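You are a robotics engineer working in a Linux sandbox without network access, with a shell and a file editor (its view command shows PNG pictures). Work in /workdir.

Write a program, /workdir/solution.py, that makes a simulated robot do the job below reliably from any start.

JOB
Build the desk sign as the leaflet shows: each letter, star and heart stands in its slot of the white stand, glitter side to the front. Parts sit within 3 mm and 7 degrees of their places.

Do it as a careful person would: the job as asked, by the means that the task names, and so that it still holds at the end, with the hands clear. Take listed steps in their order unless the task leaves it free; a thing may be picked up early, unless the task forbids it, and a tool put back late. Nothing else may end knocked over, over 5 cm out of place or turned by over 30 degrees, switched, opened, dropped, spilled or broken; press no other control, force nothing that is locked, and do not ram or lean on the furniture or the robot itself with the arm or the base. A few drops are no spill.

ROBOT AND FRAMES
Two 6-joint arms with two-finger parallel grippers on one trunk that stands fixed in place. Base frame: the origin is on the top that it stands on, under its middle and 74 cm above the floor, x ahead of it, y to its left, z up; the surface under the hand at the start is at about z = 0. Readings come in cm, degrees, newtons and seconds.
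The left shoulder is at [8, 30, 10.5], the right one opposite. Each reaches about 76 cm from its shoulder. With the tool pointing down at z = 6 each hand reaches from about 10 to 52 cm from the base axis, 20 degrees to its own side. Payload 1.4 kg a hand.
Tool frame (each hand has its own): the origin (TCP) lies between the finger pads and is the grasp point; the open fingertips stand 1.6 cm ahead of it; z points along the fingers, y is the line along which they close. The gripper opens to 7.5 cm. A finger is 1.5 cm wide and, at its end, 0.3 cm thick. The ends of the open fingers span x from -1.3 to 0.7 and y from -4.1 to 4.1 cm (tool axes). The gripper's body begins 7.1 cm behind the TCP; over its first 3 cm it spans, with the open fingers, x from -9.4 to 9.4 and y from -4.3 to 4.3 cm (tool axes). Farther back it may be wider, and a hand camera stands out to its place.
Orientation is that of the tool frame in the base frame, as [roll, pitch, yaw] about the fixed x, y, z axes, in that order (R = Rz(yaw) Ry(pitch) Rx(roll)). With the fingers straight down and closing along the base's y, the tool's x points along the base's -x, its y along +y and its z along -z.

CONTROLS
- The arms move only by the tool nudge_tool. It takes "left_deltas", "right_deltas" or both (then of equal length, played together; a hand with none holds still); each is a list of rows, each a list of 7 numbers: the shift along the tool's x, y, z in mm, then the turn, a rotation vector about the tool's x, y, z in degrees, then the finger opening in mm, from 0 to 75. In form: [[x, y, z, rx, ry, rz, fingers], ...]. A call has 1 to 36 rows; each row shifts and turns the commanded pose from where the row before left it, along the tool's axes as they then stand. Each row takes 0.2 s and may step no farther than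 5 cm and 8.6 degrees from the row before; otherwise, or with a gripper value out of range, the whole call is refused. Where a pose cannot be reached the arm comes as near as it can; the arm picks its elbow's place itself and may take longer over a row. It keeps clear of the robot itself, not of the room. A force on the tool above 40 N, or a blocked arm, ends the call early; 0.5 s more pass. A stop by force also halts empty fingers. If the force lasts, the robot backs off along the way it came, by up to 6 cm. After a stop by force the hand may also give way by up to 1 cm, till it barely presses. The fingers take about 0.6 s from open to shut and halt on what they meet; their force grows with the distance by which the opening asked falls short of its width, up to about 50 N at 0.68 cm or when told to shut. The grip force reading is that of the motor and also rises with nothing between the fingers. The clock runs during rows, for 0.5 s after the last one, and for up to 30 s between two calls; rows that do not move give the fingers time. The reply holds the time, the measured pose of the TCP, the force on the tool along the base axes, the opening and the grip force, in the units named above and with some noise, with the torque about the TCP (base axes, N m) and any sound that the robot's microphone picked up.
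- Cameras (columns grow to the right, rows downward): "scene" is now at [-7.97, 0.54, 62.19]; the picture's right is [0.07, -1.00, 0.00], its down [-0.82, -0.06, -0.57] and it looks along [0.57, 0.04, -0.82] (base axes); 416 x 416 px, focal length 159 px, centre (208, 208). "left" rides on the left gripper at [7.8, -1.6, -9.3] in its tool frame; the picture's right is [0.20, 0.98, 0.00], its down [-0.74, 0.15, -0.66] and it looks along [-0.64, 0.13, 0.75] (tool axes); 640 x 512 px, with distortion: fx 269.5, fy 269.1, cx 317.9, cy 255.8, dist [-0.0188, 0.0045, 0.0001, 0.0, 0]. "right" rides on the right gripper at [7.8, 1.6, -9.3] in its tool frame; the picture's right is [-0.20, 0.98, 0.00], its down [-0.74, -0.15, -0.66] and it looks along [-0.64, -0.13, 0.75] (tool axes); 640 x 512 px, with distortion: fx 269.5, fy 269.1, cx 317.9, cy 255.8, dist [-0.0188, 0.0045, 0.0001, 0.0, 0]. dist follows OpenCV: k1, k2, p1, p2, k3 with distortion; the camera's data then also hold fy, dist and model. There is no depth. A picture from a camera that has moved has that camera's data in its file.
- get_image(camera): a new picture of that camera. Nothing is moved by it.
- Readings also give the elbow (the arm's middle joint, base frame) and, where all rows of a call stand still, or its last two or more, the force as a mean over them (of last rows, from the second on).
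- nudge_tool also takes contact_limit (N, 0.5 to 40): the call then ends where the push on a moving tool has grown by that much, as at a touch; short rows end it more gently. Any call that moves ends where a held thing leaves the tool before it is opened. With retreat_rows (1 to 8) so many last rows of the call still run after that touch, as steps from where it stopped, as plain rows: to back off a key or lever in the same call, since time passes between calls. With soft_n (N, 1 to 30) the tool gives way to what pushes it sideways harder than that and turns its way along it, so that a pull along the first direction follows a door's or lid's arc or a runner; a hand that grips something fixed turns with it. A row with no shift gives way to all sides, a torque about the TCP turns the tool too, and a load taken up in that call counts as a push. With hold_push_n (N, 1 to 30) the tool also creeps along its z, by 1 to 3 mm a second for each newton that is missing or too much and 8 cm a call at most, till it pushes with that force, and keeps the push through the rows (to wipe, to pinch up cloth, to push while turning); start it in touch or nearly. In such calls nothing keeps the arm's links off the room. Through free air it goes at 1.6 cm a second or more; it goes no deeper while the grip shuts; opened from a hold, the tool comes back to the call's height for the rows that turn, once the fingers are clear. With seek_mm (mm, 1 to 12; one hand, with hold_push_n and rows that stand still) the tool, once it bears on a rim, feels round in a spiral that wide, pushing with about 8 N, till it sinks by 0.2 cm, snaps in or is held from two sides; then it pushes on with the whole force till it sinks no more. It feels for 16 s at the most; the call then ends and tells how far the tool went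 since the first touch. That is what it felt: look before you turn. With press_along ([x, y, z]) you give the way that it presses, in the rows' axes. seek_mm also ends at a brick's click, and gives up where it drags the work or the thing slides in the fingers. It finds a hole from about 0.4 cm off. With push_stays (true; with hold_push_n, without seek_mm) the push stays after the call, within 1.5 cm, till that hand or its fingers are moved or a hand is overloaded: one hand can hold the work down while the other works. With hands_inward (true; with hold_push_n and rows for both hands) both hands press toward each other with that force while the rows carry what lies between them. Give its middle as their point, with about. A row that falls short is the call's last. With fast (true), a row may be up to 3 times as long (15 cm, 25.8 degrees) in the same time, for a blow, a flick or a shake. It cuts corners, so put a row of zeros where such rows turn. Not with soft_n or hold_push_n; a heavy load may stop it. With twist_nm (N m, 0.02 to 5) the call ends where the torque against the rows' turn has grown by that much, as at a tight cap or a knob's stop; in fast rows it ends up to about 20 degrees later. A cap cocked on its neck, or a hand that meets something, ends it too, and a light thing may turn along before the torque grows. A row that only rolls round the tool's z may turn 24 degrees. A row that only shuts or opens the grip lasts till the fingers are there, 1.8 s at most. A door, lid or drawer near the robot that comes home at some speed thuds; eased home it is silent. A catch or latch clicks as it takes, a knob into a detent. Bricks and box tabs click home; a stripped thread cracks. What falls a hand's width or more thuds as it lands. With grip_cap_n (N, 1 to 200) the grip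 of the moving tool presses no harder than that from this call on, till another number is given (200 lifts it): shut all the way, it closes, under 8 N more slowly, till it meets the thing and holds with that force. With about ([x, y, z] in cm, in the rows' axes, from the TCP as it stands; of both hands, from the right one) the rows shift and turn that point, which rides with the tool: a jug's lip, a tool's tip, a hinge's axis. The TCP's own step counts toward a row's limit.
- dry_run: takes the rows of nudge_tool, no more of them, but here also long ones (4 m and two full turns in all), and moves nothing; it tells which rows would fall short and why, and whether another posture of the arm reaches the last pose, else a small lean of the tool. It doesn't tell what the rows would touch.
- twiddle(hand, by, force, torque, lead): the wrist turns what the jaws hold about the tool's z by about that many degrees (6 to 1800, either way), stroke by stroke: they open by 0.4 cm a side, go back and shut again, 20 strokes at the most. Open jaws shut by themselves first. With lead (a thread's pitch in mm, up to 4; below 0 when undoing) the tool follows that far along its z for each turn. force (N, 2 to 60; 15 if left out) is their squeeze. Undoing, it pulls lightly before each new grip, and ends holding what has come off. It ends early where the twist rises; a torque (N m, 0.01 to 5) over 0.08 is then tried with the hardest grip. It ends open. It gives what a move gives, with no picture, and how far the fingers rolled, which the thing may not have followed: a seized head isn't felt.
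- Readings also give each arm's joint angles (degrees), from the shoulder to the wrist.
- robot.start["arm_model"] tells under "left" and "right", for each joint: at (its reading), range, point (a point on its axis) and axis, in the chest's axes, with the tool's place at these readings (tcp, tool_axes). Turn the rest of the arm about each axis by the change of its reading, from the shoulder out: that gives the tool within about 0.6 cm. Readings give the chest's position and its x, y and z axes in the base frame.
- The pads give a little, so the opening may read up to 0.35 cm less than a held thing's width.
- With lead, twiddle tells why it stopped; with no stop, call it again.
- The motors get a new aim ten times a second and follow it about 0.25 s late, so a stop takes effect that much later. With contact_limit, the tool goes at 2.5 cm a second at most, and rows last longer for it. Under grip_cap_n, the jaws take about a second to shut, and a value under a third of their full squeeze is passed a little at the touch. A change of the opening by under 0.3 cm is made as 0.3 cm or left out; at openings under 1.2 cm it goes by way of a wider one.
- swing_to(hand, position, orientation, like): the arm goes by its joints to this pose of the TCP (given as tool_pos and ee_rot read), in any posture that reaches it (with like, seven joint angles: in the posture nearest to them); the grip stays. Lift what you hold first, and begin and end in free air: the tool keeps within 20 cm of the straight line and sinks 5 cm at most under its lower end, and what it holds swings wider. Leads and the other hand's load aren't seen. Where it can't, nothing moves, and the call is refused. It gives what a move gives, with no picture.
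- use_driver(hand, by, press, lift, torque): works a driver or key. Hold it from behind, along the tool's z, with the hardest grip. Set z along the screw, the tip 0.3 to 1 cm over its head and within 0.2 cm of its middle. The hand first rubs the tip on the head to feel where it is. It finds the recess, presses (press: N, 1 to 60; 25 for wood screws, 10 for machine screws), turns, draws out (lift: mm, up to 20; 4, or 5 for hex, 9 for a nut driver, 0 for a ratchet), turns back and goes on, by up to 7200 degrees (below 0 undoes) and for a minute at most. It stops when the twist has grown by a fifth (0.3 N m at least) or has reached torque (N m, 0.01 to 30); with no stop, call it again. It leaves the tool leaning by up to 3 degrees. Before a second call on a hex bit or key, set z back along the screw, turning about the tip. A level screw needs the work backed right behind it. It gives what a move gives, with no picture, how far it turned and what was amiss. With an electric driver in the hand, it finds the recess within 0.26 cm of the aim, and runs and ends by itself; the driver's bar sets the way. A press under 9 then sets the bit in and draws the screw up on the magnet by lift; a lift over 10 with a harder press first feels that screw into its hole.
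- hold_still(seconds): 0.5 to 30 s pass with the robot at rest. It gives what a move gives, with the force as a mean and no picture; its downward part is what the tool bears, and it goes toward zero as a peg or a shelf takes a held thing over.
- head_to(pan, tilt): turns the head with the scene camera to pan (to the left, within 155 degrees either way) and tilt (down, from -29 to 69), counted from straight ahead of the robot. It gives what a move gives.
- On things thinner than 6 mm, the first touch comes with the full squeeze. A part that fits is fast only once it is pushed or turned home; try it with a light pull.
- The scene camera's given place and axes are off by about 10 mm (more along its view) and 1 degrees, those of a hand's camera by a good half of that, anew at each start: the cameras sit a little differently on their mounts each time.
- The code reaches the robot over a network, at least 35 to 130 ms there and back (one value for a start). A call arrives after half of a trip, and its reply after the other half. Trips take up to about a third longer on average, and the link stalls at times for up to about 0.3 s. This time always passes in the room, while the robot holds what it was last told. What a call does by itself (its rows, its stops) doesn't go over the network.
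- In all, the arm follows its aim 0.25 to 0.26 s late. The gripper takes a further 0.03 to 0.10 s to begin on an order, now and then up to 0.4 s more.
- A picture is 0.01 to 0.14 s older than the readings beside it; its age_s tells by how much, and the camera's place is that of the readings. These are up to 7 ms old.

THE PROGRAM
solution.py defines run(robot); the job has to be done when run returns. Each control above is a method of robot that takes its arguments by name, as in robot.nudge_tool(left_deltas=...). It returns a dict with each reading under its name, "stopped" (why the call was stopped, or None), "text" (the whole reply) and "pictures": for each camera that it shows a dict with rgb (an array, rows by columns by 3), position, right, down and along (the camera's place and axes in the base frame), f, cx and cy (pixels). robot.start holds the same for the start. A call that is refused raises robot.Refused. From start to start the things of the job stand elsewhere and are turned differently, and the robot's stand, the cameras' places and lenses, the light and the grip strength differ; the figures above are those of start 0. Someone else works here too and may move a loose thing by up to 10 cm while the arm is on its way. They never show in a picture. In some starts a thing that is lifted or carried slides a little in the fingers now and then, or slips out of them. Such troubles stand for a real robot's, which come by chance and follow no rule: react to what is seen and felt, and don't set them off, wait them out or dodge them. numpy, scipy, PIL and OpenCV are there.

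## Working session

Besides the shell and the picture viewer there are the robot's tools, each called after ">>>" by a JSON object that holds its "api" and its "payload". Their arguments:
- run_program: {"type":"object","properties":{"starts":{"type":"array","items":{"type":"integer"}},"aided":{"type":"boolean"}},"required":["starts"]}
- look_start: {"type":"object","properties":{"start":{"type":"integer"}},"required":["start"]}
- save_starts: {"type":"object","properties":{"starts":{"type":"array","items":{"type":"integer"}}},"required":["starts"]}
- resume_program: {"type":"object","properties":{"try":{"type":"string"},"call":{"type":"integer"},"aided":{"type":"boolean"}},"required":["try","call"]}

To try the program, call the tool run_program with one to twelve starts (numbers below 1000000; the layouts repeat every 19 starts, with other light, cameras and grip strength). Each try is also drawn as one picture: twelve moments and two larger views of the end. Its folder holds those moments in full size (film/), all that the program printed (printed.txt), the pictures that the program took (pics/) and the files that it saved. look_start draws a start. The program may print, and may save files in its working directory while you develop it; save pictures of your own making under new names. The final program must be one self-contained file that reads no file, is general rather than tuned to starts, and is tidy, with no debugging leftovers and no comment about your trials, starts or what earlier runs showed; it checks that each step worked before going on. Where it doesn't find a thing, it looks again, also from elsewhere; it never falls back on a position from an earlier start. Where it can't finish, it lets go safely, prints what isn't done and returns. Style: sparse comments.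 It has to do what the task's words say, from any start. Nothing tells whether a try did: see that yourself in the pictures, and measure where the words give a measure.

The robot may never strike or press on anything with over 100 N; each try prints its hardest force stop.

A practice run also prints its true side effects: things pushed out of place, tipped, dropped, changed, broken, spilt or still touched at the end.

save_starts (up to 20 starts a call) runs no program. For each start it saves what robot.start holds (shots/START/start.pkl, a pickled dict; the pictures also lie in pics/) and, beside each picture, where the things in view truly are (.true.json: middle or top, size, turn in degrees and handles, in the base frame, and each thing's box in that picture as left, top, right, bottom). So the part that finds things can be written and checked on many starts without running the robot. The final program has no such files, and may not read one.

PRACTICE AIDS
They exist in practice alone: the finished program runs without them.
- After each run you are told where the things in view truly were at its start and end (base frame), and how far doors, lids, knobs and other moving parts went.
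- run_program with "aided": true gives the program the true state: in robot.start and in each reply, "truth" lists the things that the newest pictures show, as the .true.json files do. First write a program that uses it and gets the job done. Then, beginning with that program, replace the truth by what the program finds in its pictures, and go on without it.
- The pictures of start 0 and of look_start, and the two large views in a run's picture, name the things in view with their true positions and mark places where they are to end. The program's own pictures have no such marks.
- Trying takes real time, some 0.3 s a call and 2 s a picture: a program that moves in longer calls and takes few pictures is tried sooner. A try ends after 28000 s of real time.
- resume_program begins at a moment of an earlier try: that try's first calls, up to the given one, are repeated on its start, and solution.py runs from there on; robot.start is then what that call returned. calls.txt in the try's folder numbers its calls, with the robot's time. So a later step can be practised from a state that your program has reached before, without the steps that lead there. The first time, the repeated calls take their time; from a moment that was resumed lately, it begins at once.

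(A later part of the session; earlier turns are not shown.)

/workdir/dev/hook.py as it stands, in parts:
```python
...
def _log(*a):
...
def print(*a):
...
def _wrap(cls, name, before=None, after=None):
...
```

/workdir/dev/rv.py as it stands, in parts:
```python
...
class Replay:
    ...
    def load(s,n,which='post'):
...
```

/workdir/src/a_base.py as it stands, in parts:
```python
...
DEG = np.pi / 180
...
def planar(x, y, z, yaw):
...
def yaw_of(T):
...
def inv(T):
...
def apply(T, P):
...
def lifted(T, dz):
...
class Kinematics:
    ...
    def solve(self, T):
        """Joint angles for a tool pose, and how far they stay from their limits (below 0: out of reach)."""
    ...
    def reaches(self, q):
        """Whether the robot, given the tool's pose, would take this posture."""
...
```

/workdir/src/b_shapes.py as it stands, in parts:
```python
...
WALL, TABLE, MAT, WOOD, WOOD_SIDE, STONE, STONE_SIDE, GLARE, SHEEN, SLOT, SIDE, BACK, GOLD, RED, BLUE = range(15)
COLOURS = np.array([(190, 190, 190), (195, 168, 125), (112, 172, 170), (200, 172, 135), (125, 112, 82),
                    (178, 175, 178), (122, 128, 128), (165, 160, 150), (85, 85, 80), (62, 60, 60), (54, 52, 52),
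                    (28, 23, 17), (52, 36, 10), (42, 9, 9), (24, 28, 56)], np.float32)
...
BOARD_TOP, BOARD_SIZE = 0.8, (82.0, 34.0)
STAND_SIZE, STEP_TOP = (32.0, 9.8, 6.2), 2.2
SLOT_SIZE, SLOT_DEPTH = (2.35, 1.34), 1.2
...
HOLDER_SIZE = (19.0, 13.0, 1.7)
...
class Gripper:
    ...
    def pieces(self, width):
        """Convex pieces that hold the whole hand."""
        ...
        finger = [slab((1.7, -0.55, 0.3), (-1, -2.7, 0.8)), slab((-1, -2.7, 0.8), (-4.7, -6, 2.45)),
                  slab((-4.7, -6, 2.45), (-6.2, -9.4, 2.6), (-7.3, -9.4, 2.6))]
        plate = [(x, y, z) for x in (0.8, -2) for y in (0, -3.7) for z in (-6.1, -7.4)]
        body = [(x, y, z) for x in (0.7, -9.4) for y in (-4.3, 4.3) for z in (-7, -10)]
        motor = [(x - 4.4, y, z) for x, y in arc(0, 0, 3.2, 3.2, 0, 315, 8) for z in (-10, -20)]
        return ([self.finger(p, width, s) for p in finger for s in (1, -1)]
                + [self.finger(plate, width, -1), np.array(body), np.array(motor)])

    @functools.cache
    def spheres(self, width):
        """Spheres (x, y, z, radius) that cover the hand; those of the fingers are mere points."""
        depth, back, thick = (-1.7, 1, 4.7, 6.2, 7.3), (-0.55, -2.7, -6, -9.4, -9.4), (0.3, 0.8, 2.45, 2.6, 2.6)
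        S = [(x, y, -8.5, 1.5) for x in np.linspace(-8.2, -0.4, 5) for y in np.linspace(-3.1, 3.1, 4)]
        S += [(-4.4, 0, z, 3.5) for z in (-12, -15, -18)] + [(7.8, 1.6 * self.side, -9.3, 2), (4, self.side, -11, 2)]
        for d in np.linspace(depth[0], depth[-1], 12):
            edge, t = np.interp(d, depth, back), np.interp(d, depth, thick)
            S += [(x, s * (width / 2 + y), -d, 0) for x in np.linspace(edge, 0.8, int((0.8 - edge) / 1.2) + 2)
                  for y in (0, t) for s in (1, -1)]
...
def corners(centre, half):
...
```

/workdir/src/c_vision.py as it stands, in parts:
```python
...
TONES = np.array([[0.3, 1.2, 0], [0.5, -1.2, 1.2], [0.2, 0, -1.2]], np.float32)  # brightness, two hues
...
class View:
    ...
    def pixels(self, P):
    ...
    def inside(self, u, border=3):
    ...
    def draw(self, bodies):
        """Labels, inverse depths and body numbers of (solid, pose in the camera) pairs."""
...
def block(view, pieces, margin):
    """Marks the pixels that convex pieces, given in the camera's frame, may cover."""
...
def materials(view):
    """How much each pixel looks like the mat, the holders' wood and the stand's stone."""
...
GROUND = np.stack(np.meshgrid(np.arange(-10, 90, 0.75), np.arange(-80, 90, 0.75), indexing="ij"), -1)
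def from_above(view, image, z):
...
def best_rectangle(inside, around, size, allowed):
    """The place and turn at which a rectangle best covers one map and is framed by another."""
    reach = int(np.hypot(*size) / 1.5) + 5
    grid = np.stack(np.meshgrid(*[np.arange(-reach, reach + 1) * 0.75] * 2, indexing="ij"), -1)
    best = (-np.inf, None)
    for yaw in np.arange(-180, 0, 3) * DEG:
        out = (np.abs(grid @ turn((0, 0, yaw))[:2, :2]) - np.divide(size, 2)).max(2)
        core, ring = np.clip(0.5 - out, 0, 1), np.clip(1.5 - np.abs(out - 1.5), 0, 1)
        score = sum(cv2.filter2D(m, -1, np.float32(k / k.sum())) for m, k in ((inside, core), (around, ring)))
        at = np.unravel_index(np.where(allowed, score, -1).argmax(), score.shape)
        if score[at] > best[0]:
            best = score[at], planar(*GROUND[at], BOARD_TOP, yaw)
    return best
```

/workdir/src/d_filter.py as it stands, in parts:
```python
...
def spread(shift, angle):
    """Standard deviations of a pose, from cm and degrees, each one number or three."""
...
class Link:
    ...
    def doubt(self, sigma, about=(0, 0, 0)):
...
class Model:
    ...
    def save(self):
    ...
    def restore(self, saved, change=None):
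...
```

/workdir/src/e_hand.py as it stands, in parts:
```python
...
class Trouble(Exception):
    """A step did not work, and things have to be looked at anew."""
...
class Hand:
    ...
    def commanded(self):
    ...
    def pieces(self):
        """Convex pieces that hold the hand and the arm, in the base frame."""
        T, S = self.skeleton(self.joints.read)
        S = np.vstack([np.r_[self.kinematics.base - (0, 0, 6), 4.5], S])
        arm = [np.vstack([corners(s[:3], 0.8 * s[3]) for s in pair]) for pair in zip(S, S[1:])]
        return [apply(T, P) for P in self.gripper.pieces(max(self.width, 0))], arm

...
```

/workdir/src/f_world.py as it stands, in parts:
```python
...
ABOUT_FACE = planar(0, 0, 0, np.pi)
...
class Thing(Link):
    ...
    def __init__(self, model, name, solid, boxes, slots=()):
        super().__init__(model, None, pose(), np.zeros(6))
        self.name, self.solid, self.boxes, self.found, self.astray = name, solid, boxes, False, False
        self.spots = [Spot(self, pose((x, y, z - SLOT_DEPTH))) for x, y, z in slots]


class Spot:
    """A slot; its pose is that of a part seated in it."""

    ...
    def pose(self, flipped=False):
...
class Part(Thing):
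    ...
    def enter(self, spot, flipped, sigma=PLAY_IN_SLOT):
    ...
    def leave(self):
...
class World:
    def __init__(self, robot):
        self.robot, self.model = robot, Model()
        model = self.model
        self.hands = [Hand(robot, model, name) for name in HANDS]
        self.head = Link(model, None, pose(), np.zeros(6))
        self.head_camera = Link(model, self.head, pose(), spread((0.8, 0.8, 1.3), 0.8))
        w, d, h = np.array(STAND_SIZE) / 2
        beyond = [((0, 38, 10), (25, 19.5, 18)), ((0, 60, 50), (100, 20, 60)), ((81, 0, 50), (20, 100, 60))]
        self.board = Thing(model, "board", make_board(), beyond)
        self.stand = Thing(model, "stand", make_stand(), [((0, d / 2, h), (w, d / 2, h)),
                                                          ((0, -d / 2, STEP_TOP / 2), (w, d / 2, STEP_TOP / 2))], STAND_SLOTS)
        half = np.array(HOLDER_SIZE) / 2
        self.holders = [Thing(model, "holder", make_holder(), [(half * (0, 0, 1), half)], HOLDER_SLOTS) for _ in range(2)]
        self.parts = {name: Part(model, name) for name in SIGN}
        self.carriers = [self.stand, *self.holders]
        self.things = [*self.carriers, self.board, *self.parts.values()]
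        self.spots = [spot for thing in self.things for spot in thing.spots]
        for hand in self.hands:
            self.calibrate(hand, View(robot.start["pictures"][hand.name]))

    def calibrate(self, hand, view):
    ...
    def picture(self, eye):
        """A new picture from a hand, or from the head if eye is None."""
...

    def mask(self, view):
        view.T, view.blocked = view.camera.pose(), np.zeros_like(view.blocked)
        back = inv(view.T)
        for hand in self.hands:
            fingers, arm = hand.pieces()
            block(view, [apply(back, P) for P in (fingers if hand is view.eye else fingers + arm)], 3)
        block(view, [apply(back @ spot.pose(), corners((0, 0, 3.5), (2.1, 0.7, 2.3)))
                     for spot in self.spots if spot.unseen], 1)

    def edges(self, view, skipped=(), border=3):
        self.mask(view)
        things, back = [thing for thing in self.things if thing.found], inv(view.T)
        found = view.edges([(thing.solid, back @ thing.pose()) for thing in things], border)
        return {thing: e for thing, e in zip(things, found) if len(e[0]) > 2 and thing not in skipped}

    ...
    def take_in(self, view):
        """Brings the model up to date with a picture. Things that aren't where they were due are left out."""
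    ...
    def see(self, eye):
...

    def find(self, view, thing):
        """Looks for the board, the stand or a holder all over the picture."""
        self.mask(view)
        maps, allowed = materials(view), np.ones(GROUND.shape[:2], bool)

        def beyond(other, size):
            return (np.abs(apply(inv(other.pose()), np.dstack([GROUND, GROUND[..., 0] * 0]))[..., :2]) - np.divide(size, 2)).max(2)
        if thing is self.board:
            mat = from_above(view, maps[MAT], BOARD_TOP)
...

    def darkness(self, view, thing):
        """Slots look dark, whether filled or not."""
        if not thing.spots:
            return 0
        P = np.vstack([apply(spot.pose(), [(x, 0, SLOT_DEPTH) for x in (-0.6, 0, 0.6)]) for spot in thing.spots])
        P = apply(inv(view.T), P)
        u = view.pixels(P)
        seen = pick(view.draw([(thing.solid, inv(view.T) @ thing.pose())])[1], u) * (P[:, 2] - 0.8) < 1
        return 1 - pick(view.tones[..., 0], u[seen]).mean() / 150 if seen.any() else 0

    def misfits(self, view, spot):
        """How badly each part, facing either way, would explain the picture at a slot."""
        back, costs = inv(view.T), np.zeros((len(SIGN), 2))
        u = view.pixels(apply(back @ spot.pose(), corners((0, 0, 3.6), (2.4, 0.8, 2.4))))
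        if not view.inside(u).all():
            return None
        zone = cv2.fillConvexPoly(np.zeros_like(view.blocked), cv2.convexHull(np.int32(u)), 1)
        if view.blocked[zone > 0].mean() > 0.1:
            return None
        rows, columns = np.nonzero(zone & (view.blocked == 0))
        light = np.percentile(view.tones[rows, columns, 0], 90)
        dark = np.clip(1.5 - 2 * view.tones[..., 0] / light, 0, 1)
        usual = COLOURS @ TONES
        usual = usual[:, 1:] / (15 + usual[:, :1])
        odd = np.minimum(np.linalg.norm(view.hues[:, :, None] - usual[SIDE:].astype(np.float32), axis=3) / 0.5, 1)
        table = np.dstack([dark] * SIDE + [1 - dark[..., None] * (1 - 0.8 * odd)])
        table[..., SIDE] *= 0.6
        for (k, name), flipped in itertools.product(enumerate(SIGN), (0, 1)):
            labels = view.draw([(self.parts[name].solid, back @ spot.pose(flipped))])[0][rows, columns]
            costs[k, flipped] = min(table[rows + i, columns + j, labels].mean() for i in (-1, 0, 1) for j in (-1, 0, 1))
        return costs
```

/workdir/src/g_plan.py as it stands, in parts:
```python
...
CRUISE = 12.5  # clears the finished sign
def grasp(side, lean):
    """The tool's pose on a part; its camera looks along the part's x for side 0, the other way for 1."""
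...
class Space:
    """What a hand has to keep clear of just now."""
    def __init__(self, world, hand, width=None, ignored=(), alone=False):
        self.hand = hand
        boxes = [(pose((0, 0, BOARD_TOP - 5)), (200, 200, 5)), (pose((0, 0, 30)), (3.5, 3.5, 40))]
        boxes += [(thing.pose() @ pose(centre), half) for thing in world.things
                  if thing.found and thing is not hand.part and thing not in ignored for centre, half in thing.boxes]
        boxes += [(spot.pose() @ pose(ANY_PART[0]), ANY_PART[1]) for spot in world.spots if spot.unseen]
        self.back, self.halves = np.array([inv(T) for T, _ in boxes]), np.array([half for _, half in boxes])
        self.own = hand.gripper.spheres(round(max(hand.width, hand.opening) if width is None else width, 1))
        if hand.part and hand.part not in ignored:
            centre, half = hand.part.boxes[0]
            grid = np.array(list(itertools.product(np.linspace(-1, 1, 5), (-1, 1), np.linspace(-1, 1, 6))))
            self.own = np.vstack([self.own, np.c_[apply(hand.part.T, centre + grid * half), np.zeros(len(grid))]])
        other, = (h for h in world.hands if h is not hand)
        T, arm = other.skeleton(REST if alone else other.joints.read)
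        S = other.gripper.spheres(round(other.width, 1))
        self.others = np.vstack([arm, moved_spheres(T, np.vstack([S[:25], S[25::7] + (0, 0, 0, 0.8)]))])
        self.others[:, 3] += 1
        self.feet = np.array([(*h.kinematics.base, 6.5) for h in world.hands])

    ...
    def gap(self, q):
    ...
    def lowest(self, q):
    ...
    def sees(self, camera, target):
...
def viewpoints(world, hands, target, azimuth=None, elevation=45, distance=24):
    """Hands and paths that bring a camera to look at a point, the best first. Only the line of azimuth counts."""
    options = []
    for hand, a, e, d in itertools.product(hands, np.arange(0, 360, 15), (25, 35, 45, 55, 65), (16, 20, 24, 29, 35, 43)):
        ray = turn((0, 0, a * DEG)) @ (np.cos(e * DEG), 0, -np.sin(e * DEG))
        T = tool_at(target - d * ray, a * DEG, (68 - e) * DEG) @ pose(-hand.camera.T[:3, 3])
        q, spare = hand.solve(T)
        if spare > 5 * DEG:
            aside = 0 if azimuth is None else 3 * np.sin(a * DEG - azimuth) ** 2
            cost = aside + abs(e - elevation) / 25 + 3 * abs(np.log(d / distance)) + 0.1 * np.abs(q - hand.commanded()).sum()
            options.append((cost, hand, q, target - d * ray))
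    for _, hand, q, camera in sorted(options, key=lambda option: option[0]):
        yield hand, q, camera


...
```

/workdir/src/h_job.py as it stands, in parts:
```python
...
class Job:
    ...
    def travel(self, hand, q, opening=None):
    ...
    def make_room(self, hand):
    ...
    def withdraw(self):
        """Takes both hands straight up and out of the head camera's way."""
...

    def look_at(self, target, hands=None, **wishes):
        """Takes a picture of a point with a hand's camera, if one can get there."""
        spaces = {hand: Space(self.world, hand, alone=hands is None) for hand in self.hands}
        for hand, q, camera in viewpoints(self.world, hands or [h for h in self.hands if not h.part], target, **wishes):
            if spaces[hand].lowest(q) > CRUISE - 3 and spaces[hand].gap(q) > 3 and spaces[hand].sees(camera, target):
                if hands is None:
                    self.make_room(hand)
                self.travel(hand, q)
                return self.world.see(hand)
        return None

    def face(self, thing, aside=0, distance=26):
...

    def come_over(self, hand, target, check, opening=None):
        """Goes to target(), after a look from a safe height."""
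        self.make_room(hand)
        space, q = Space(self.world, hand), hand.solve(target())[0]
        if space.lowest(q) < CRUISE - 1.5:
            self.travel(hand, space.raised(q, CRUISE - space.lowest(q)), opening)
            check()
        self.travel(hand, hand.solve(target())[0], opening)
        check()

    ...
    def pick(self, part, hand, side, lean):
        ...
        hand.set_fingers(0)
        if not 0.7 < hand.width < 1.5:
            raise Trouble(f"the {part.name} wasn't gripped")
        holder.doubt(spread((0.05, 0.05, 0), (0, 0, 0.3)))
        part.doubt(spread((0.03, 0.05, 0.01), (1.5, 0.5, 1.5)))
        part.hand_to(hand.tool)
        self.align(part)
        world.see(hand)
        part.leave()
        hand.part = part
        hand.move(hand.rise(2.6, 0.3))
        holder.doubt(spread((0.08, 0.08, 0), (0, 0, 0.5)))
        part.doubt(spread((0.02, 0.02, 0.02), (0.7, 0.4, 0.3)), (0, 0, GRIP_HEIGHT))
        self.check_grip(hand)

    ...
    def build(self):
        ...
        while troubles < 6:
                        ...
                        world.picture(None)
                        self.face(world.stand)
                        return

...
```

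```bash
cd /workdir && cat dev/mock.py dev/rv.py dev/lib.py dev/res.py; ls runs | tail -8; ls shots/9 shots/9/pics
```

```text
import sys,os,json,copy
from lib import *
class Mock:
    class Refused(Exception): pass
    def __init__(s,st,seed=0):
        s.start=pickle.load(open(f'/workdir/shots/{st}/start.pkl','rb'));tr=json.load(open(f'/workdir/shots/{st}/pics/000_scene.true.json'))['things']
        s.rng=np.random.default_rng(seed);P=lambda o:planar(*o['centre'][:2],.8,o['yaw']*DEG);s.calls=0;s.events=[];s.worst=9
        bd=[P(o) for o in tr if o['name']=='work board'][0]
        s.T={'board':bd,'stand':[P(o) for o in tr if o['name']=='sign stand'][0],'h0':bd@pose((-29.5,-5.5,0)),'h1':bd@pose((29.5,-5.5,0))}
        s.solid={'board':make_board(),'stand':make_stand(),'h0':make_holder(),'h1':make_holder(),**{n:make_part(n) for n in SIGN}}
        s.spots=[('stand',pose((x,y,z-1.2))) for x,y,z in STAND_SLOTS]+[(h,pose((x,y,z-1.2))) for h in('h0','h1') for x,y,z in HOLDER_SLOTS]
        s.on={}
        for n,(h,T) in zip(['E','blue star','U','A','T','S','V','heart','red star','O'],s.spots[10:]): s.on[n]=h;s.T[n]=T@ABOUT_FACE if n in'TUS' else T
        s.k={h:Kinematics(s.start,h) for h in HANDS};s.cmd={h:read_pose(s.start,h) for h in HANDS};s.q={h:s.k[h].solve(s.cmd[h])[0] for h in HANDS}
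        s.M={h:inv(s.cmd[h])@View(s.start['pictures'][h]).read for h in HANDS};s.w={h:7.5 for h in HANDS}
        s.off={h:s.rng.normal(size=6)*Joints.STEADY*.7 for h in HANDS};s.g={h:Gripper(h) for h in HANDS}
        for c in('left','right','scene'): s.start['pictures'][c]=s.get_image(c)['pictures'][c]
    def pose(s,n):
        if n in HANDS: return s.k[n].forward(s.q[n]+s.off[n])
        return s.pose(s.on[n])@s.T[n] if s.on.get(n) else s.T[n]
    def attach(s,n,to,T=None):
        T=s.pose(n) if T is None else T;s.on[n]=to;s.T[n]=inv(s.pose(to))@T if to else T
    def get_image(s,camera):
        p=dict(s.start['pictures'][camera]);p.pop('dist',None);h,w=p['rgb'].shape[:2]
        if camera in HANDS:
            R=s.k[camera].forward(s.q[camera])@s.M[camera];C=s.pose(camera)@s.M[camera];p.update(position=R[:3,3],right=R[:3,0],down=R[:3,1],along=R[:3,2],fy=p['f'],dist=[0,0,0,0,0])
        else: C=View(p).read
        v=View(dict(p,rgb=np.zeros((h*2,w*2,3)),f=p['f']*2,fy=p['f']*2,cx=p['cx']*2,cy=p['cy']*2))
        im=COLOURS[v.draw([(b,inv(C)@s.pose(n)) for n,b in s.solid.items()])[0]]
        for a in HANDS: block(v,[apply(inv(C)@s.pose(a),P) for P in s.g[a].pieces(s.w[a])],0)
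        im[v.blocked>0]=35;p['rgb']=np.clip(cv2.resize(im,(w,h),interpolation=cv2.INTER_AREA)+s.rng.normal(size=(h,w,3))*2,0,255).astype(np.uint8)
        return {'pictures':{camera:p},'stopped':None,'text':''}
    def held(s,h): return next((n for n in SIGN if s.on[n]==h),None)
    def nudge_tool(s,left_deltas=None,right_deltas=None,**k):
        s.calls+=1;stopped=None
        for h,rows in zip(HANDS,(left_deltas,right_deltas)):
            if rows is None: continue
            if not 1<=len(rows)<=36 or any(np.linalg.norm(r[:3])>50 or np.linalg.norm(r[3:6])>8.6 or not 0<=r[6]<=75 for r in rows): raise s.Refused('rows')
            for r in rows:
                s.cmd[h]=s.cmd[h]@step(np.array(r[:6])*Hand.ROW);q,sp=s.k[h].solve(s.cmd[h]);assert sp>-1*DEG,(sp,q/DEG)
                f=Hand.FRICTION*(1+.25*s.rng.normal(size=6));s.q[h]=np.clip(s.q[h],q-f,q+f);n=s.held(h);w=r[6]/10
                if n and w>1.3: s.drop(n);n=None
                if not n and w<1.2<=s.w[h]:
                    for m in SIGN:
                        T=inv(s.pose(h))@s.pose(m);c=apply(T,(0,0,3.5))
                        if abs(c[1])<1.2 and np.linalg.norm(c)<2.5 and abs(T[1,1])>.95:
                            if s.on[m] in HANDS: continue
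                            s.attach(m,h);s.T[m][:3,:3]=turn(np.cross(T[:3,1],(0,np.sign(T[1,1]),0)))@T[:3,:3];s.T[m][1,3]=0;n=m;break
                s.w[h]=1.1 if n else w
            for e in list(s.events):
                r=e(s,h)
                if r: s.events.remove(e);stopped=r if isinstance(r,str) else None
        r={'stopped':stopped,'text':''}
        for h in HANDS:
            T=s.k[h].forward(s.q[h]);r.update({h+'_tool_pos':T[:3,3].round(2),h+'_ee_rot':Rotation.from_matrix(T[:3,:3]).as_euler('xyz',degrees=True).round(1),h+'_width':s.w[h],h+'_wrist_force':[0,0,0]})
        return r
    def drop(s,n):
        for h,T in s.spots:
            for F in(np.eye(4),ABOUT_FACE):
                e=step_of(inv(s.pose(h)@T@F)@s.pose(n))
                if np.abs(e[:2]).max()<.3 and e[2]<1 and np.abs(e[3:]).max()<.15: s.on[n]=h;s.T[n]=T@F;print('   MOCK',n,'seated',e[:3]*10);return
        print('   MOCK',n,'released off slot');s.attach(n,None)
    def report(s):
        print('MOCK result',[n for i,n in enumerate(SIGN) if not(s.on[n]=='stand' and np.allclose(s.T[n],s.spots[i][1]))] or 'all done',s.calls)
if __name__=='__main__':
    os.makedirs('/tmp/mock',exist_ok=True);os.chdir('/tmp/mock');G={}
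    exec(compile(open('/workdir/solution.py').read(),'/workdir/solution.py','exec'),G)
    m=Mock(int(sys.argv[1]));G['run'](m);m.report()
from lib import *
class Replay:
    def __init__(s,run):
        s.dir=glob.glob(f'/workdir/runs/{int(run):03d}_*')[0] if str(run).isdigit() else run
        class R: pass
        s.robot=R();s.robot.start=pickle.load(open(s.dir+'/start.pkl','rb'));s.w=World(s.robot)
    def load(s,n,which='post'):
        d=pickle.load(open(s.dir+'/v%03d.pkl'%n,'rb'));st=d[which];w=s.w
        w.model.restore(st['model'])
        for l,p in zip(w.model.links,st['parents']): l.parent=None if p is None else w.model.links[p]
        for t,f in zip(w.things,st['found']): t.found=f
        for sp,u in zip(w.spots,st['unseen']): sp.unseen=u;sp.part=None
        for nme,(k,f) in st['parts'].items():
            p=w.parts[nme];p.spot=None if k is None else w.spots[k];p.flipped=f
            if p.spot: p.spot.part=p
        for h,(read,width,op,part,cmd) in zip(w.hands,st['hands']):
            h.joints.read=read;h.width=width;h.opening=op;h.part=w.parts[part] if part else None;h.command=cmd
        v=View(d['pic']);v.eye=next((h for h in w.hands if h.name==d['eye']),None);v.camera=v.eye.camera if v.eye else w.head_camera;v.T=v.camera.pose();v.pic=d['pic']
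        return v
    def show(s,v,centre=None,half=80,sc=4,gamma=.6,dots=True,label=''):
        w=s.w;E=w.edges(v);back=inv(v.T)
        im=(255*(v.rgb/255)**gamma).astype(np.uint8);x0=y0=0
        if centre is not None:
            c=v.pixels(apply(back,centre));x0,y0=np.clip(c-half,0,np.array(v.size)-2*half).astype(int);im=im[y0:y0+2*half,x0:x0+2*half]
        im=cv2.resize(im,None,fx=sc,fy=sc,interpolation=cv2.INTER_CUBIC)
        M=w.model.match(v,v.camera,E,2)
        for t,(P,D,c) in E.items() if dots else ():
            U=v.pixels(apply(back@t.pose(),P));u,n,clear=M[t];hit=(np.abs(np.sum((u-U)*n,1))<1.2)&(clear>.1)
            for u,h in zip(U,hit): cv2.circle(im,tuple(np.round(((u-(x0,y0)+.5)*sc-.5)*16).astype(int)),18,(0,255,0) if h else (255,0,255),-1,cv2.LINE_AA,4)
        im=(im[::-1,::-1,::-1] if v.eye else im[...,::-1]).copy()
        cv2.putText(im,label,(4,14),0,.5,(0,255,255),1);return im
if __name__=='__main__':
    r=Replay(sys.argv[1]);name=sys.argv[2];ims=[]
    for n in map(int,sys.argv[3:]):
        v=r.load(n)
        if name=='-': ims.append(r.show(v,None,sc=1,label=str(n)))
        else: ims.append(r.show(v,apply(r.w.parts[name].pose(),(0,0,2)),half=70,sc=3,label=str(n)))
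    sheet(ims,2 if name=='-' else 3)
import pickle,sys,glob,time,os
import numpy as np
np.set_printoptions(linewidth=200,suppress=True,precision=2)
for _f in sorted(glob.glob('/workdir/src/[a-y]_*.py')): exec(compile(open(_f).read(),_f,'exec'))
def rpose(r,h): return pose(r[h+'_tool_pos'],Rotation.from_euler('xyz',r[h+'_ee_rot'],degrees=True).as_matrix())
def overlay(view,bodies,sc=1.5,gamma=.7,crop=None,flip=True,col=(0,255,0)):
    im=(255*(view.rgb/255)**gamma).astype(np.uint8);x0=y0=0
    if crop: x0,y0,x1,y1=crop;im=im[y0:y1,x0:x1]
    im=cv2.resize(im,None,fx=sc,fy=sc,interpolation=cv2.INTER_CUBIC)
    for (s,T),(P,D,c) in zip(bodies,view.edges(bodies)):
        for u in view.pixels(apply(T,P)): cv2.circle(im,tuple(np.round(((u-(x0,y0)+.5)*sc-.5)*16).astype(int)),12,col,-1,cv2.LINE_AA,4)
    return (im[::-1,::-1,::-1] if flip else im[...,::-1]).copy()
def sheet(ims,cols,name='/workdir/z.png'):
    H=max(i.shape[0] for i in ims);W=max(i.shape[1] for i in ims)
    ims=[cv2.copyMakeBorder(i,0,H-i.shape[0],0,W-i.shape[1],0) for i in ims]
    while len(ims)%cols: ims.append(ims[0]*0)
    cv2.imwrite(name,np.vstack([np.hstack(ims[r:r+cols]) for r in range(0,len(ims),cols)]))
def adj(T):
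    R=T[:3,:3];p=T[:3,3];S=np.array([[0,-p[2],p[1]],[p[2],0,-p[0]],[-p[1],p[0],0]])
    return np.block([[R,S@R],[np.zeros((3,3)),R]])
def rigid_fit(view,edges,T,reaches=(6,4,3,2,2),prior=None):
    P,D,c=edges
    for reach in reaches:
        u,n,w=view.match(apply(T,P),D@T[:3,:3].T,c,reach)
        for it in range(4):
            Q=apply(T,P);r=np.sum((u-view.pixels(Q))*n,1)
            g=np.c_[n,-np.sum(n*Q[:,:2],1)/Q[:,2]]*view.f/Q[:,2:]@T[:3,:3]
            J=np.c_[g,np.cross(P,g)];W=w/(1+(r/(reach/5))**2)**2
            H=J.T@(J*W[:,None])+(np.eye(6)*1e-3 if prior is None else prior);T=T@step(np.linalg.solve(H,J.T@(W*r)))
    return T,H,r,w

def _restore(robot, run, n):
    import glob
    d = glob.glob('/workdir/runs/%03d_*' % run)[0]
    robot.start = pickle.load(open(d + '/start.pkl', 'rb'))
    pickle.dump(robot.start, open('start.pkl', 'wb'))
    job = Job(robot); w = job.world
    st = pickle.load(open(d + '/v%03d.pkl' % n, 'rb'))['post']
    w.model.restore(st['model'])
    for l, p in zip(w.model.links, st['parents']): l.parent = None if p is None else w.model.links[p]
    for t, f in zip(w.things, st['found']): t.found = f
    for sp, u in zip(w.spots, st['unseen']): sp.unseen = u; sp.part = None
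    for nme, (k, f) in st['parts'].items():
        p = w.parts[nme]; p.spot = None if k is None else w.spots[k]; p.flipped = f
        if p.spot: p.spot.part = p
    for h, (read, width, op, part, cmd) in zip(w.hands, st['hands']):
        h.joints.read = read; h.width = width; h.opening = op; h.part = w.parts[part] if part else None; h.command = cmd
    return job
def run(robot):
    try: _experiment(_Robot(robot))
    except Exception: print(traceback.format_exc())
    _log('real time', round(time.time() - _T0))
010_start8
011_start8
012_start8
013_start8
014_start0
014_start11
014_start8
014_start9
shots/9:
pics
start.pkl

shots/9/pics:
000_left.json
000_left.png
000_left.true.json
000_right.json
000_right.png
000_right.true.json
000_scene.json
000_scene.png
000_scene.true.json
```

```bash
cd /workdir && cp -r src /tmp/src_bak1 && python - <<'EOF'
import re
p='src/b_shapes.py';s=open(p).read()
s=s.replace('''    @functools.cache
    def spheres''','''    def boom(self):
        return corners((5, 1.6 * self.side, -11), (5, 2.8, 4))

    @functools.cache
    def spheres''')
open(p,'w').write(s)

p='src/e_hand.py';s=open(p).read()
s=s.replace('''        arm = [np.vstack([corners(s[:3], 0.8 * s[3]) for s in pair]) for pair in zip(S, S[1:])]
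        return [apply(T, P) for P in self.gripper.pieces(max(self.width, 0))], arm''','''        arm = [np.vstack([corners(s[:3], 0.8 * s[3]) for s in pair]) for pair in zip(S, S[1:])]
        return [apply(T, P) for P in self.gripper.pieces(max(self.width, 0))], [*arm, apply(T, self.gripper.boom())]''')
open(p,'w').write(s)

p='src/g_plan.py';s=open(p).read()
s=s.replace("(68 - e) * DEG","(74 - e) * DEG")
open(p,'w').write(s)

p='src/f_world.py';s=open(p).read()
a=s.index('    def find(self, view, thing):');b=s.index('    def darkness(')
s=s[:a]+'''    def guess(self, view, thing):
        """Where the colours of a picture best suit the board, the stand or a holder."""
        self.mask(view)
        maps = materials(view)

        def beyond(other, size):
            P = apply(inv(other.pose()), np.dstack([GROUND, GROUND[..., 0] * 0]))
            return (np.abs(P[..., :2]) - np.divide(size, 2)).max(2)
        if thing is self.board:
            mat = from_above(view, maps[MAT], BOARD_TOP)
            return best_rectangle(3 * mat, 1 - mat, BOARD_SIZE, True)
        allowed = beyond(self.board, BOARD_SIZE) < 3
        for other in self.carriers:
            if other.found and not other.astray and other is not thing:
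                allowed &= beyond(other, STAND_SIZE[:2] if other is self.stand else HOLDER_SIZE[:2]) > 3
        if any(spot.part for spot in thing.spots):
            allowed &= beyond(thing, (0, 0)) < 18
        if thing is self.stand:
            stone = from_above(view, maps[STONE], 4.5)
            return best_rectangle(stone, 1 - stone, (33, 11.5), allowed)
        return best_rectangle(from_above(view, maps[WOOD], 2), from_above(view, maps[MAT], 2), (20, 14), allowed)

    def find(self, view, thing, least):
        """Looks for a thing where it is due, then all over the picture, till that share of its edges is found."""
        def borne_out(support):
            return support.due > 12 and support.share > least
        model, saved, trials = self.model, self.model.save(), []
        if not (thing.found and borne_out(self.take_in(view).supports[thing])):
            model.restore(saved)
            was_found, thing.found = thing.found, False
            T = self.guess(self.take_in(view), thing)
            thing.found = True
            sigma = spread((1.5, 1.5, 0.1), (0.7, 0.7, 4)) if thing is self.stand else spread((1.5, 1.5, 0), (0, 0, 3))
            for turned in [T] if thing is self.board else [T, T @ ABOUT_FACE]:
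                model.restore(saved)
                thing.place(None, turned, sigma)
                support = self.take_in(view).supports[thing]
                trials.append((support.share + self.darkness(view, thing), support, model.save()))
            _, support, best = max(trials, key=lambda trial: trial[0])
            if not borne_out(support):
                model.restore(saved)
                thing.found, thing.astray, thing.hint = was_found, True, T
                return False
            model.restore(best)
        thing.astray, thing.hint = False, thing.pose()
        return True

'''+s[b:]
s=s.replace('''        self.name, self.solid, self.boxes, self.found, self.astray = name, solid, boxes, False, False
''','''        self.name, self.solid, self.boxes = name, solid, boxes
        self.found, self.astray, self.hint = False, False, pose()
''')
s=s.replace('''        block(view, [apply(back @ spot.pose(), corners((0, 0, 3.5), (2.1, 0.7, 2.3)))
                     for spot in self.spots if spot.unseen], 1)
''','''        block(view, [apply(back @ spot.pose(), corners((0, 0, 3.5), (2.1, 0.7, 2.3)))
                     for spot in self.spots if spot.unseen and spot.thing.found and unseen], 1)
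''').replace("def mask(self, view):","def mask(self, view, unseen=True):")
s=s.replace('''        things, back = [thing for thing in self.things if thing.found], inv(view.T)
''','''        things, back = [thing for thing in self.things if thing.present()], inv(view.T)
''')
s=s.replace('''        self.spots = [Spot(self, pose((x, y, z - SLOT_DEPTH))) for x, y, z in slots]
''','''        self.spots = [Spot(self, pose((x, y, z - SLOT_DEPTH))) for x, y, z in slots]

    def present(self):
        return self.found and getattr(self.parent, "found", True)
''')
s=s.replace('''        if not view.inside(u).all():
            return None
        zone = cv2.fillConvexPoly(np.zeros_like(view.blocked), cv2.convexHull(np.int32(u)), 1)
        if view.blocked[zone > 0].mean() > 0.1:
            return None
''','''        if not view.inside(u).all():
            return None
        zone = cv2.fillConvexPoly(np.zeros_like(view.blocked), cv2.convexHull(np.int32(u)), 1)
        if view.blocked[zone > 0].mean() > 0.2:
            return None
''')
s=s.replace('''        self.spots = [spot for thing in self.things for spot in thing.spots]
''','''        self.spots = [spot for thing in self.things for spot in thing.spots]
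        for spot in self.spots:
            spot.unseen = spot.thing is not self.stand
''')
open(p,'w').write(s)

p='src/c_vision.py';s=open(p).read()
s=s.replace('''            best = score[at], planar(*GROUND[at], BOARD_TOP, yaw)
    return best''','''            best = score[at], planar(*GROUND[at], BOARD_TOP, yaw)
    return best[1]''')
open(p,'w').write(s)

p='src/g_plan.py';s=open(p).read()
s=s.replace("for spot in world.spots if spot.unseen]","for spot in world.spots if spot.unseen and spot.thing.found]")
open(p,'w').write(s)

p='src/h_job.py';s=open(p).read()
a=s.index('    def look_at(');b=s.index('    def come_over(')
s=s[:a]+'''    def aim(self, target, hands=None, floor=CRUISE - 3, **wishes):
        """Points a hand's camera at a place. Gives the hand, or None if neither can get there."""
        spaces = {hand: Space(self.world, hand, alone=hands is None) for hand in self.hands}
        for hand, q, camera in viewpoints(self.world, hands or [h for h in self.hands if not h.part], target, **wishes):
            if spaces[hand].lowest(q) > floor and spaces[hand].gap(q) > 3 and spaces[hand].sees(camera, target):
                if hands is None:
                    self.make_room(hand)
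                self.travel(hand, q)
                return hand
        return None

    def look_at(self, target, hands=None, **wishes):
        hand = self.aim(target, hands, **wishes)
        return hand and self.world.see(hand)

    def survey(self):
        """Finds the board, the stand and the holders, or checks that they are still in their places."""
        world = self.world
        self.withdraw()
        view = world.picture(None)
        if not world.board.found:
            world.find(view, world.board, 0.45)
        if not world.board.found:
            raise Trouble("the board was not found")
        for thing in world.carriers:
            thing.doubt(spread((0.3, 0.3, 0), (0, 0, 1)))
        supports = world.take_in(view).supports
        wanted = [thing for thing in world.carriers if thing.astray or supports[thing].share < 0.55]
        for thing in wanted:
            world.find(view, thing, 0.55)
        for thing in wanted:
            self.locate(thing)
        if any(spot.unseen for spot in world.spots):
            self.identify()

    def locate(self, thing):
        """Looks for a thing with a hand's camera: where the head's camera hints at it, then all along the board."""
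        world = self.world
        places = [thing.hint] * 2 + [world.board.pose() @ pose((x, 0, 0)) for x in (-28, 0, 28)]
        for place, (aside, elevation) in zip(places, itertools.cycle(((90, 50), (60, 60)))):
            hand = self.aim(apply(place, (0, 0, 3)), floor=CRUISE + 1, distance=35, elevation=elevation,
                            azimuth=yaw_of(place) + aside * DEG)
            if hand and world.find(world.picture(hand), thing, 0.7):
                return
        raise Trouble(f"the {thing.name} was not found")

    def identify(self):
        """Finds which part stands in which of the holders' slots, and which way it faces."""
        world = self.world
        spots = [spot for spot in world.spots if spot.unseen]
        parts = [part for part in world.parts.values() if not part.found]
        costs, doubtful = {spot: [] for spot in spots}, spots
        for aside, elevation, distance in ((90, 45, 29), (70, 35, 24), (110, 35, 24), (90, 45, 20), (60, 45, 29)):
            for holder in world.holders[::-1]:
                centres = [spot.pose()[:3, 3] for spot in doubtful if spot.thing is holder]
                view = centres and self.look_at(np.mean(centres, 0) + (0, 0, 3), distance=distance, elevation=elevation,
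                                                azimuth=yaw_of(holder.pose()) + aside * DEG)
                if holder.astray:
                    raise Trouble("a holder isn't where it was")
                for spot in holder.spots if view else ():
                    costs[spot] += world.misfits(view, spot, parts)
            table = np.array([np.mean(costs[spot] or [np.ones((len(parts), 2))], 0) for spot in spots])
            pairs = list(zip(*linear_sum_assignment(table.min(2))))
            doubtful = [spots[i] for i, k in pairs if table[i, k].min() > np.sort(table[i], None)[:2] @ (0, 1) - 0.02]
            if not doubtful:
                break
        self.table = table
        if not all(costs.values()):
            raise Trouble("some slots could not be seen")
        for i, k in pairs:
            spots[i].unseen = False
            parts[k].enter(spots[i], int(table[i, k].argmin()))

'''+s[b:]
s=s.replace("np.sort(table[i], None)[:2] @ (0, 1)","np.sort(table[i], None)[1]")
s=s.replace('''                        self.face(world.stand)
''','''                        self.look_at(apply(world.stand.pose(), (0, 0, 3)), distance=35)
''')
s=s.replace('''        part.leave()
        hand.part = part
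''','''        part.leave()
        hand.part, hand.unsure = part, False
''')
open(p,'w').write(s)

p='src/f_world.py';s=open(p).read()
a=s.index('    def misfits(')
s=s[:a]+'''    def misfits(self, view, spot, parts):
        """How badly each part, facing either way, would explain the picture at a slot: one table, or none if hidden."""
        self.mask(view, unseen=False)
        back, costs = inv(view.T), np.zeros((len(parts), 2))
        u = view.pixels(apply(back @ spot.pose(), corners((0, 0, 3.6), (2.4, 0.8, 2.4))))
        if not view.inside(u).all():
            return []
        zone = cv2.fillConvexPoly(np.zeros_like(view.blocked), cv2.convexHull(np.int32(u)), 1)
        if view.blocked[zone > 0].mean() > 0.2:
            return []
        rows, columns = np.nonzero(zone & (view.blocked == 0))
        light = np.percentile(view.tones[rows, columns, 0], 90)
        dark = np.clip(1.5 - 2 * view.tones[..., 0] / light, 0, 1)
        usual = COLOURS @ TONES
        usual = usual[:, 1:] / (15 + usual[:, :1])
        odd = np.minimum(np.linalg.norm(view.hues[:, :, None] - usual[SIDE:].astype(np.float32), axis=3) / 0.5, 1)
        table = np.dstack([dark] * SIDE + [1 - dark[..., None] * (1 - 0.8 * odd)])
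        table[..., SIDE] *= 0.6
        for (k, part), flipped in itertools.product(enumerate(parts), (0, 1)):
            labels = view.draw([(part.solid, back @ spot.pose(flipped))])[0][rows, columns]
            costs[k, flipped] = min(table[rows + i, columns + j, labels].mean() for i in (-1, 0, 1) for j in (-1, 0, 1))
        return [costs]
'''
open(p,'w').write(s)
EOF
cat >> dev/hook.py <<'EOF'
_wrap(World, 'find', None, lambda w, r, view, thing, least: _log('  find', thing.name, r, thing.hint[:2, 3], round(yaw_of(thing.hint) / DEG)))
EOF
./mk.sh && cd dev && time python mock.py 9 && grep -v "foot\|settled" /tmp/mock/log.txt | head -50
```

```text
[20] Looking again: no free path for the right hand.
   MOCK V seated [ 0.98 -0.96 -1.67]
   MOCK V seated [-1.11  0.32 -1.79]
   MOCK O seated [ 0.46 -0.06 -1.74]
   MOCK O seated [ 0.25  0.57 -1.79]
   MOCK T seated [-1.94 -0.38 -2.62]
   MOCK E seated [ 0.95  0.12 -2.85]
   MOCK red star seated [-0.54 -0.09 -2.93]
   MOCK red star seated [-1.68 -0.66 -2.01]
   MOCK blue star seated [ 0.56  0.05 -2.58]
   MOCK U seated [ 1.14  0.85 -4.  ]
   MOCK S seated [-0.39 -0.66 -0.65]
   MOCK A seated [ 0.01  0.03 -1.49]
   MOCK heart seated [ 0.58 -0.24 -1.89]
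   MOCK heart seated [-0.05  0.41 -1.34]
[345] real 54 cpu 78 {'survey': 2, 'pick': 15, 'land': 14}
MOCK result all done 225
[0] SURVEY [False, False, False]
[5]   v000 scene boa:68/0.99 
[5]   v000 scene sta:245/1.00 boa:68/0.99 
[5]   v000 scene sta:153/0.92 boa:68/0.99 
[5]   v000 scene sta:245/1.00 hol:37/0.86 boa:63/0.99 
[5]   v000 scene sta:245/1.00 hol:38/0.78 boa:64/0.99 
[5]   v000 scene sta:245/1.00 hol:33/0.88 hol:38/0.88 boa:58/1.00 
[5]   v000 scene sta:245/1.00 hol:33/0.88 hol:42/0.83 boa:59/0.99 
[7]   v001 left sta:28/1.00 hol:53/1.00 boa:22/1.00 
[9]   v002 left sta:21/1.00 hol:47/1.00 boa:20/1.00 
[12]   v003 right sta:50/1.00 hol:52/1.00 boa:24/1.00 
[14]   v004 right sta:21/1.00 hol:47/1.00 boa:20/1.00 
[14] identified [('red star', 18, 0), ('V', 16, 0), ('O', 19, 0), ('T', 14, 1), ('E', 10, 0), ('blue star', 11, 0), ('U', 12, 1), ('S', 15, 1), ('A', 13, 0), ('heart', 17, 0)] 
 [[0.37 0.32 0.26 0.32 0.33 0.39 0.26 0.31 0.12 0.28 0.37 0.32 0.27 0.34 0.2  0.29 0.28 0.33 0.42 0.35]
 [0.3  0.29 0.44 0.41 0.52 0.47 0.46 0.44 0.44 0.4  0.13 0.29 0.46 0.43 0.43 0.41 0.42 0.39 0.47 0.42]
 [0.41 0.29 0.35 0.22 0.42 0.28 0.4  0.33 0.41 0.28 0.41 0.29 0.27 0.11 0.4  0.26 0.45 0.34 0.45 0.27]
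 [0.35 0.31 0.35 0.39 0.36 0.38 0.33 0.35 0.29 0.31 0.35 0.31 0.35 0.37 0.26 0.31 0.11 0.24 0.44 0.38]
 [0.4  0.31 0.38 0.29 0.38 0.28 0.21 0.1  0.32 0.21 0.4  0.31 0.39 0.3  0.33 0.22 0.41 0.31 0.4  0.27]
 [0.44 0.27 0.47 0.3  0.44 0.29 0.4  0.28 0.33 0.16 0.44 0.27 0.43 0.29 0.32 0.12 0.4  0.23 0.45 0.25]
 [0.43 0.39 0.13 0.27 0.42 0.48 0.32 0.37 0.32 0.39 0.43 0.39 0.26 0.35 0.34 0.39 0.4  0.45 0.47 0.42]
 [0.27 0.39 0.44 0.43 0.45 0.42 0.44 0.43 0.43 0.41 0.4  0.39 0.41 0.39 0.44 0.4  0.46 0.44 0.17 0.37]
 [0.15 0.27 0.43 0.39 0.47 0.4  0.43 0.39 0.42 0.37 0.28 0.27 0.44 0.39 0.41 0.36 0.41 0.39 0.31 0.37]
 [0.4  0.35 0.38 0.4  0.14 0.28 0.32 0.36 0.27 0.33 0.4  0.35 0.26 0.34 0.24 0.31 0.36 0.38 0.4  0.34]]
[14] PICK V right 1 15 from 16 t=7
[16]   v005 right sta:28/0.97 hol:28/0.96 hol:45/1.00 boa:24/1.00 
[18]   v006 right sta:15/1.00 hol:22/0.95 hol:40/1.00 boa:19/1.00 
[21]   v007 right hol:47/0.98 boa:11/1.00 
[23]   v008 right sta:26/1.00 hol:30/1.00 boa:20/1.00 V:11/1.00 | grip d [-0.04 -0.03 -0.   -0.11] sd [0.4  0.33 0.51] 
[25]   v009 right sta:33/0.97 hol:48/1.00 boa:25/1.00 V:16/0.94 | grip d [ 0.14 -0.04 -0.05 -0.09] sd [0.51 0.37 0.65] 
[25] PLACE V 1 0
[27]   v010 right sta:94/1.00 hol:44/0.87 boa:24/1.00 V:14/1.00 | grip d [ 0.14  0.08 -0.02 -0.08] sd [0.41 0.37 0.62] 
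[29]   v011 right sta:85/1.00 hol:44/0.87 boa:23/1.00 V:14/0.94 | grip d [ 0.03  0.05  0.   -0.01] sd [0.41 0.38 0.63] 
[35]   v012 right sta:75/1.00 hol:41/0.88 boa:21/1.00 
[35]   seated [ 0.14  0.07 -0.11  0.04 -0.05 -0.13]
[35] PICK O right 1 15 from 19 t=10
[37]   v013 right sta:113/0.95 hol:108/1.00 boa:24/1.00 
[39]   v014 right sta:157/1.00 hol:10/1.00 hol:88/0.99 boa:18/1.00 
[42]   v015 right sta:43/1.00 hol:73/1.00 boa:16/1.00 
[44]   v016 right hol:73/1.00 boa:21/1.00 O:17/1.00 | grip d [ 0.06 -0.05  0.01  0.12] sd [0.37 0.33 0.46] 
[46]   v017 right hol:94/1.00 boa:22/1.00 O:16/0.95 | grip d [ 0.02  0.04 -0.04  0.04] sd [0.49 0.39 0.62] 
[46] PLACE O 2 0
[48]   v018 right sta:116/1.00 hol:35/0.92 boa:24/1.00 O:21/0.96 | grip d [ 0.29 -0.03 -0.14 -0.31] sd [0.4  0.39 0.54] 
[50]   v019 right sta:107/1.00 hol:24/1.00 boa:22/1.00 O:17/0.91 | grip d [-0.    0.02 -0.04 -0.  ] sd [0.41 0.39 0.53] 
[56]   v020 right sta:93/1.00 hol:45/0.89 boa:23/1.00 
[56]   seated [ 0.08  0.06  0.01  0.01  0.24 -0.04]
[56] PICK T left 0 15 from 14 t=13
[59]   v021 left hol:70/1.00 boa:15/1.00 
[61]   v022 left hol:62/0.97 boa:11/1.00 
[64]   v023 left hol:58/1.00 boa:7/1.00 
[66]   v024 left hol:52/0.98 boa:8/1.00 T:16/1.00 | grip d [ 0.03 -0.02  0.    0.02] sd [0.39 0.33 0.51] 
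real	0m54.203s
user	1m15.948s
sys	0m2.019s
```

```bash
cd /workdir/dev && sed -i "s#os.chdir('/tmp/mock');G={}#os.chdir('/tmp/mock');os.system('rm -f /tmp/mock/*');G={}#" mock.py && awk '/SURVEY/{n++} {a[NR]=$0; if (/^\[0\] SURVEY/) s=NR} END{for(i=s;i<s+60;i++) print a[i]}' /tmp/mock/log.txt | grep -v "foot\|settled\|^ \[" | cut -c1-200
```

```text
[0] SURVEY [False, False, False]
[5]   v000 scene  
[5]   v000 scene boa:50/0.94 
[5]   find board True [38.76 19.08] -90
[5]   v000 scene boa:50/0.94 
[5]   v000 scene boa:50/0.94 
[5]   v000 scene sta:210/0.58 boa:45/0.99 
[5]   v000 scene sta:150/1.00 boa:47/1.00 
[5]   find stand True [33.61 18.59] 150
[5]   v000 scene sta:153/1.00 boa:47/1.00 
[5]   v000 scene sta:151/1.00 hol:43/1.00 boa:45/1.00 
[5]   v000 scene sta:151/1.00 hol:48/0.90 boa:45/1.00 
[5]   find holder True [ 33.45 -10.45] -90
[5]   v000 scene sta:151/1.00 hol:44/1.00 boa:45/1.00 
[5]   v000 scene sta:151/1.00 hol:44/1.00 hol:19/0.56 boa:46/1.00 
[5]   v000 scene sta:151/1.00 hol:44/1.00 hol:26/0.55 boa:46/1.00 
[5]   find holder True [36.28 45.19] -180
[7]   v001 left sta:222/1.00 hol:29/0.99 boa:16/1.00 
[7]   find stand True [33.63 18.75] 150
[10]   v002 right sta:70/1.00 hol:53/1.00 boa:22/1.00 
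[10]   find holder True [ 33.31 -10.64] -90
[13]   v003 left hol:50/0.52 boa:19/0.89 
[13]   v003 left boa:23/0.81 
[13]   v003 left hol:39/1.00 boa:19/1.00 
[13]   v003 left hol:43/0.95 boa:19/1.00 
[13]   find holder True [33.38 48.37] -90
[15]   v004 left sta:27/1.00 hol:45/1.00 boa:24/1.00 
[18]   v005 right sta:55/1.00 hol:45/1.00 boa:21/1.00 
[18] identified [('red star', 13, 0), ('V', 11, 0), ('O', 14, 0), ('T', 19, 1), ('E', 15, 0), ('blue star', 16, 0), ('U', 17, 1), ('S', 10, 1), ('A', 18, 0), ('heart', 12, 0)] 
[18] PICK V right 1 -10 from 11 t=8
[20]   v006 right sta:34/1.00 hol:37/1.00 boa:20/1.00 
[20] PRINT Looking again: no free path for the right hand.
[20] SURVEY [np.False_, np.False_, np.False_]
[23]   v007 scene sta:152/1.00 hol:92/0.97 hol:12/1.00 boa:45/1.00 
[23] PICK V right 0 -10 from 11 t=14
[25]   v008 right hol:52/1.00 boa:18/1.00 
[27]   v009 right hol:50/1.00 boa:16/1.00 
[30]   v010 right hol:48/1.00 boa:9/1.00 
[32]   v011 right hol:42/1.00 boa:11/1.00 V:14/1.00 | grip d [ 0.23  0.08 -0.05 -0.27] sd [0.31 0.36 0.29] 
[34]   v012 right hol:55/1.00 boa:15/1.00 V:11/0.65 | grip d [-0.2   0.01 -0.07  0.21] sd [0.36 0.41 0.34] 
[34] PLACE V 11 1
[37]   v013 right sta:57/0.98 hol:64/1.00 boa:20/1.00 V:14/1.00 | grip d [ 0.03  0.14  0.01 -0.04] sd [0.3  0.42 0.27] 
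[39]   v014 right sta:4/1.00 hol:44/1.00 boa:22/1.00 V:6/1.00 | grip d [ 0.01 -0.03 -0.03 -0.  ] sd [0.31 0.43 0.27] 
[45]   v015 right hol:42/1.00 boa:21/1.00 
```

```bash
cd /workdir/dev && cat > /tmp/d1.py <<'EOF'
from rv import *
r=Replay('/tmp/mock');v=r.load(6);w=r.w;h=w.hands[1];p=w.parts['V']
g=grasp(1,-10)
for z in (0,3,4.2,5,6,8):
    q,sp=h.solve(lifted(p.pose()@g,z));print(z,q/DEG,sp/DEG,Space(w,h,3.4).gap(q),h.kinematics.reaches(q))
print(h.commanded()/DEG,h.kinematics.span/DEG)
EOF
PYTHONPATH=. python /tmp/d1.py
```

```text
Traceback (most recent call last):
  File "/tmp/d1.py", line 1, in <module>
    from rv import *
  File "/workdir/dev/rv.py", line 1, in <module>
    from lib import *
  File "/workdir/dev/lib.py", line 4, in <module>
    for _f in sorted(glob.glob('/workdir/src/[a-y]_*.py')): exec(compile(open(_f).read(),_f,'exec'))
                                                            ~~~~^^^^^^^^^^^^^^^^^^^^^^^^^^^^^^^^^^^^
  File "/workdir/src/a_base.py", line 10, in <module>
    import cv2
ModuleNotFoundError: No module named 'cv2'
```

```bash
cd /workdir/dev && echo $PYTHONPATH && cp /tmp/d1.py d1.py && python d1.py
```

```text
0 [ 38.27  35.23  75.72  77.71   8.58 -49.67] 10.286737444008889 1.0449465802043016 True
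3 [ 38.28  34.66  69.79  84.21   8.58 -49.66] 3.792680524027609 1.0978473818544656 True
4.2 [ 38.29  34.68  67.03  86.95   8.58 -49.65] 1.0548862098896303 1.4355530785331918 True
5 [ 38.29  34.78  65.05  88.83   8.58 -49.65] -0.8256717189362379 2.0447772612573587 False
6 [ 38.29  35.02  62.39  91.25   8.58 -49.64] -3.249529836618863 2.937939405515671 False
8 [ 38.3   35.93  56.33  96.41   8.58 -49.63] -8.409145987456649 4.851002600934117 False
[ 38.76  22.88  72.62  81.08   8.92 -49.6 ] [[-148.  148.]
 [ -88.  118.]
 [   2.  175.]
 [ -88.   88.]
 [ -88.   88.]
 [-118.  118.]]
```

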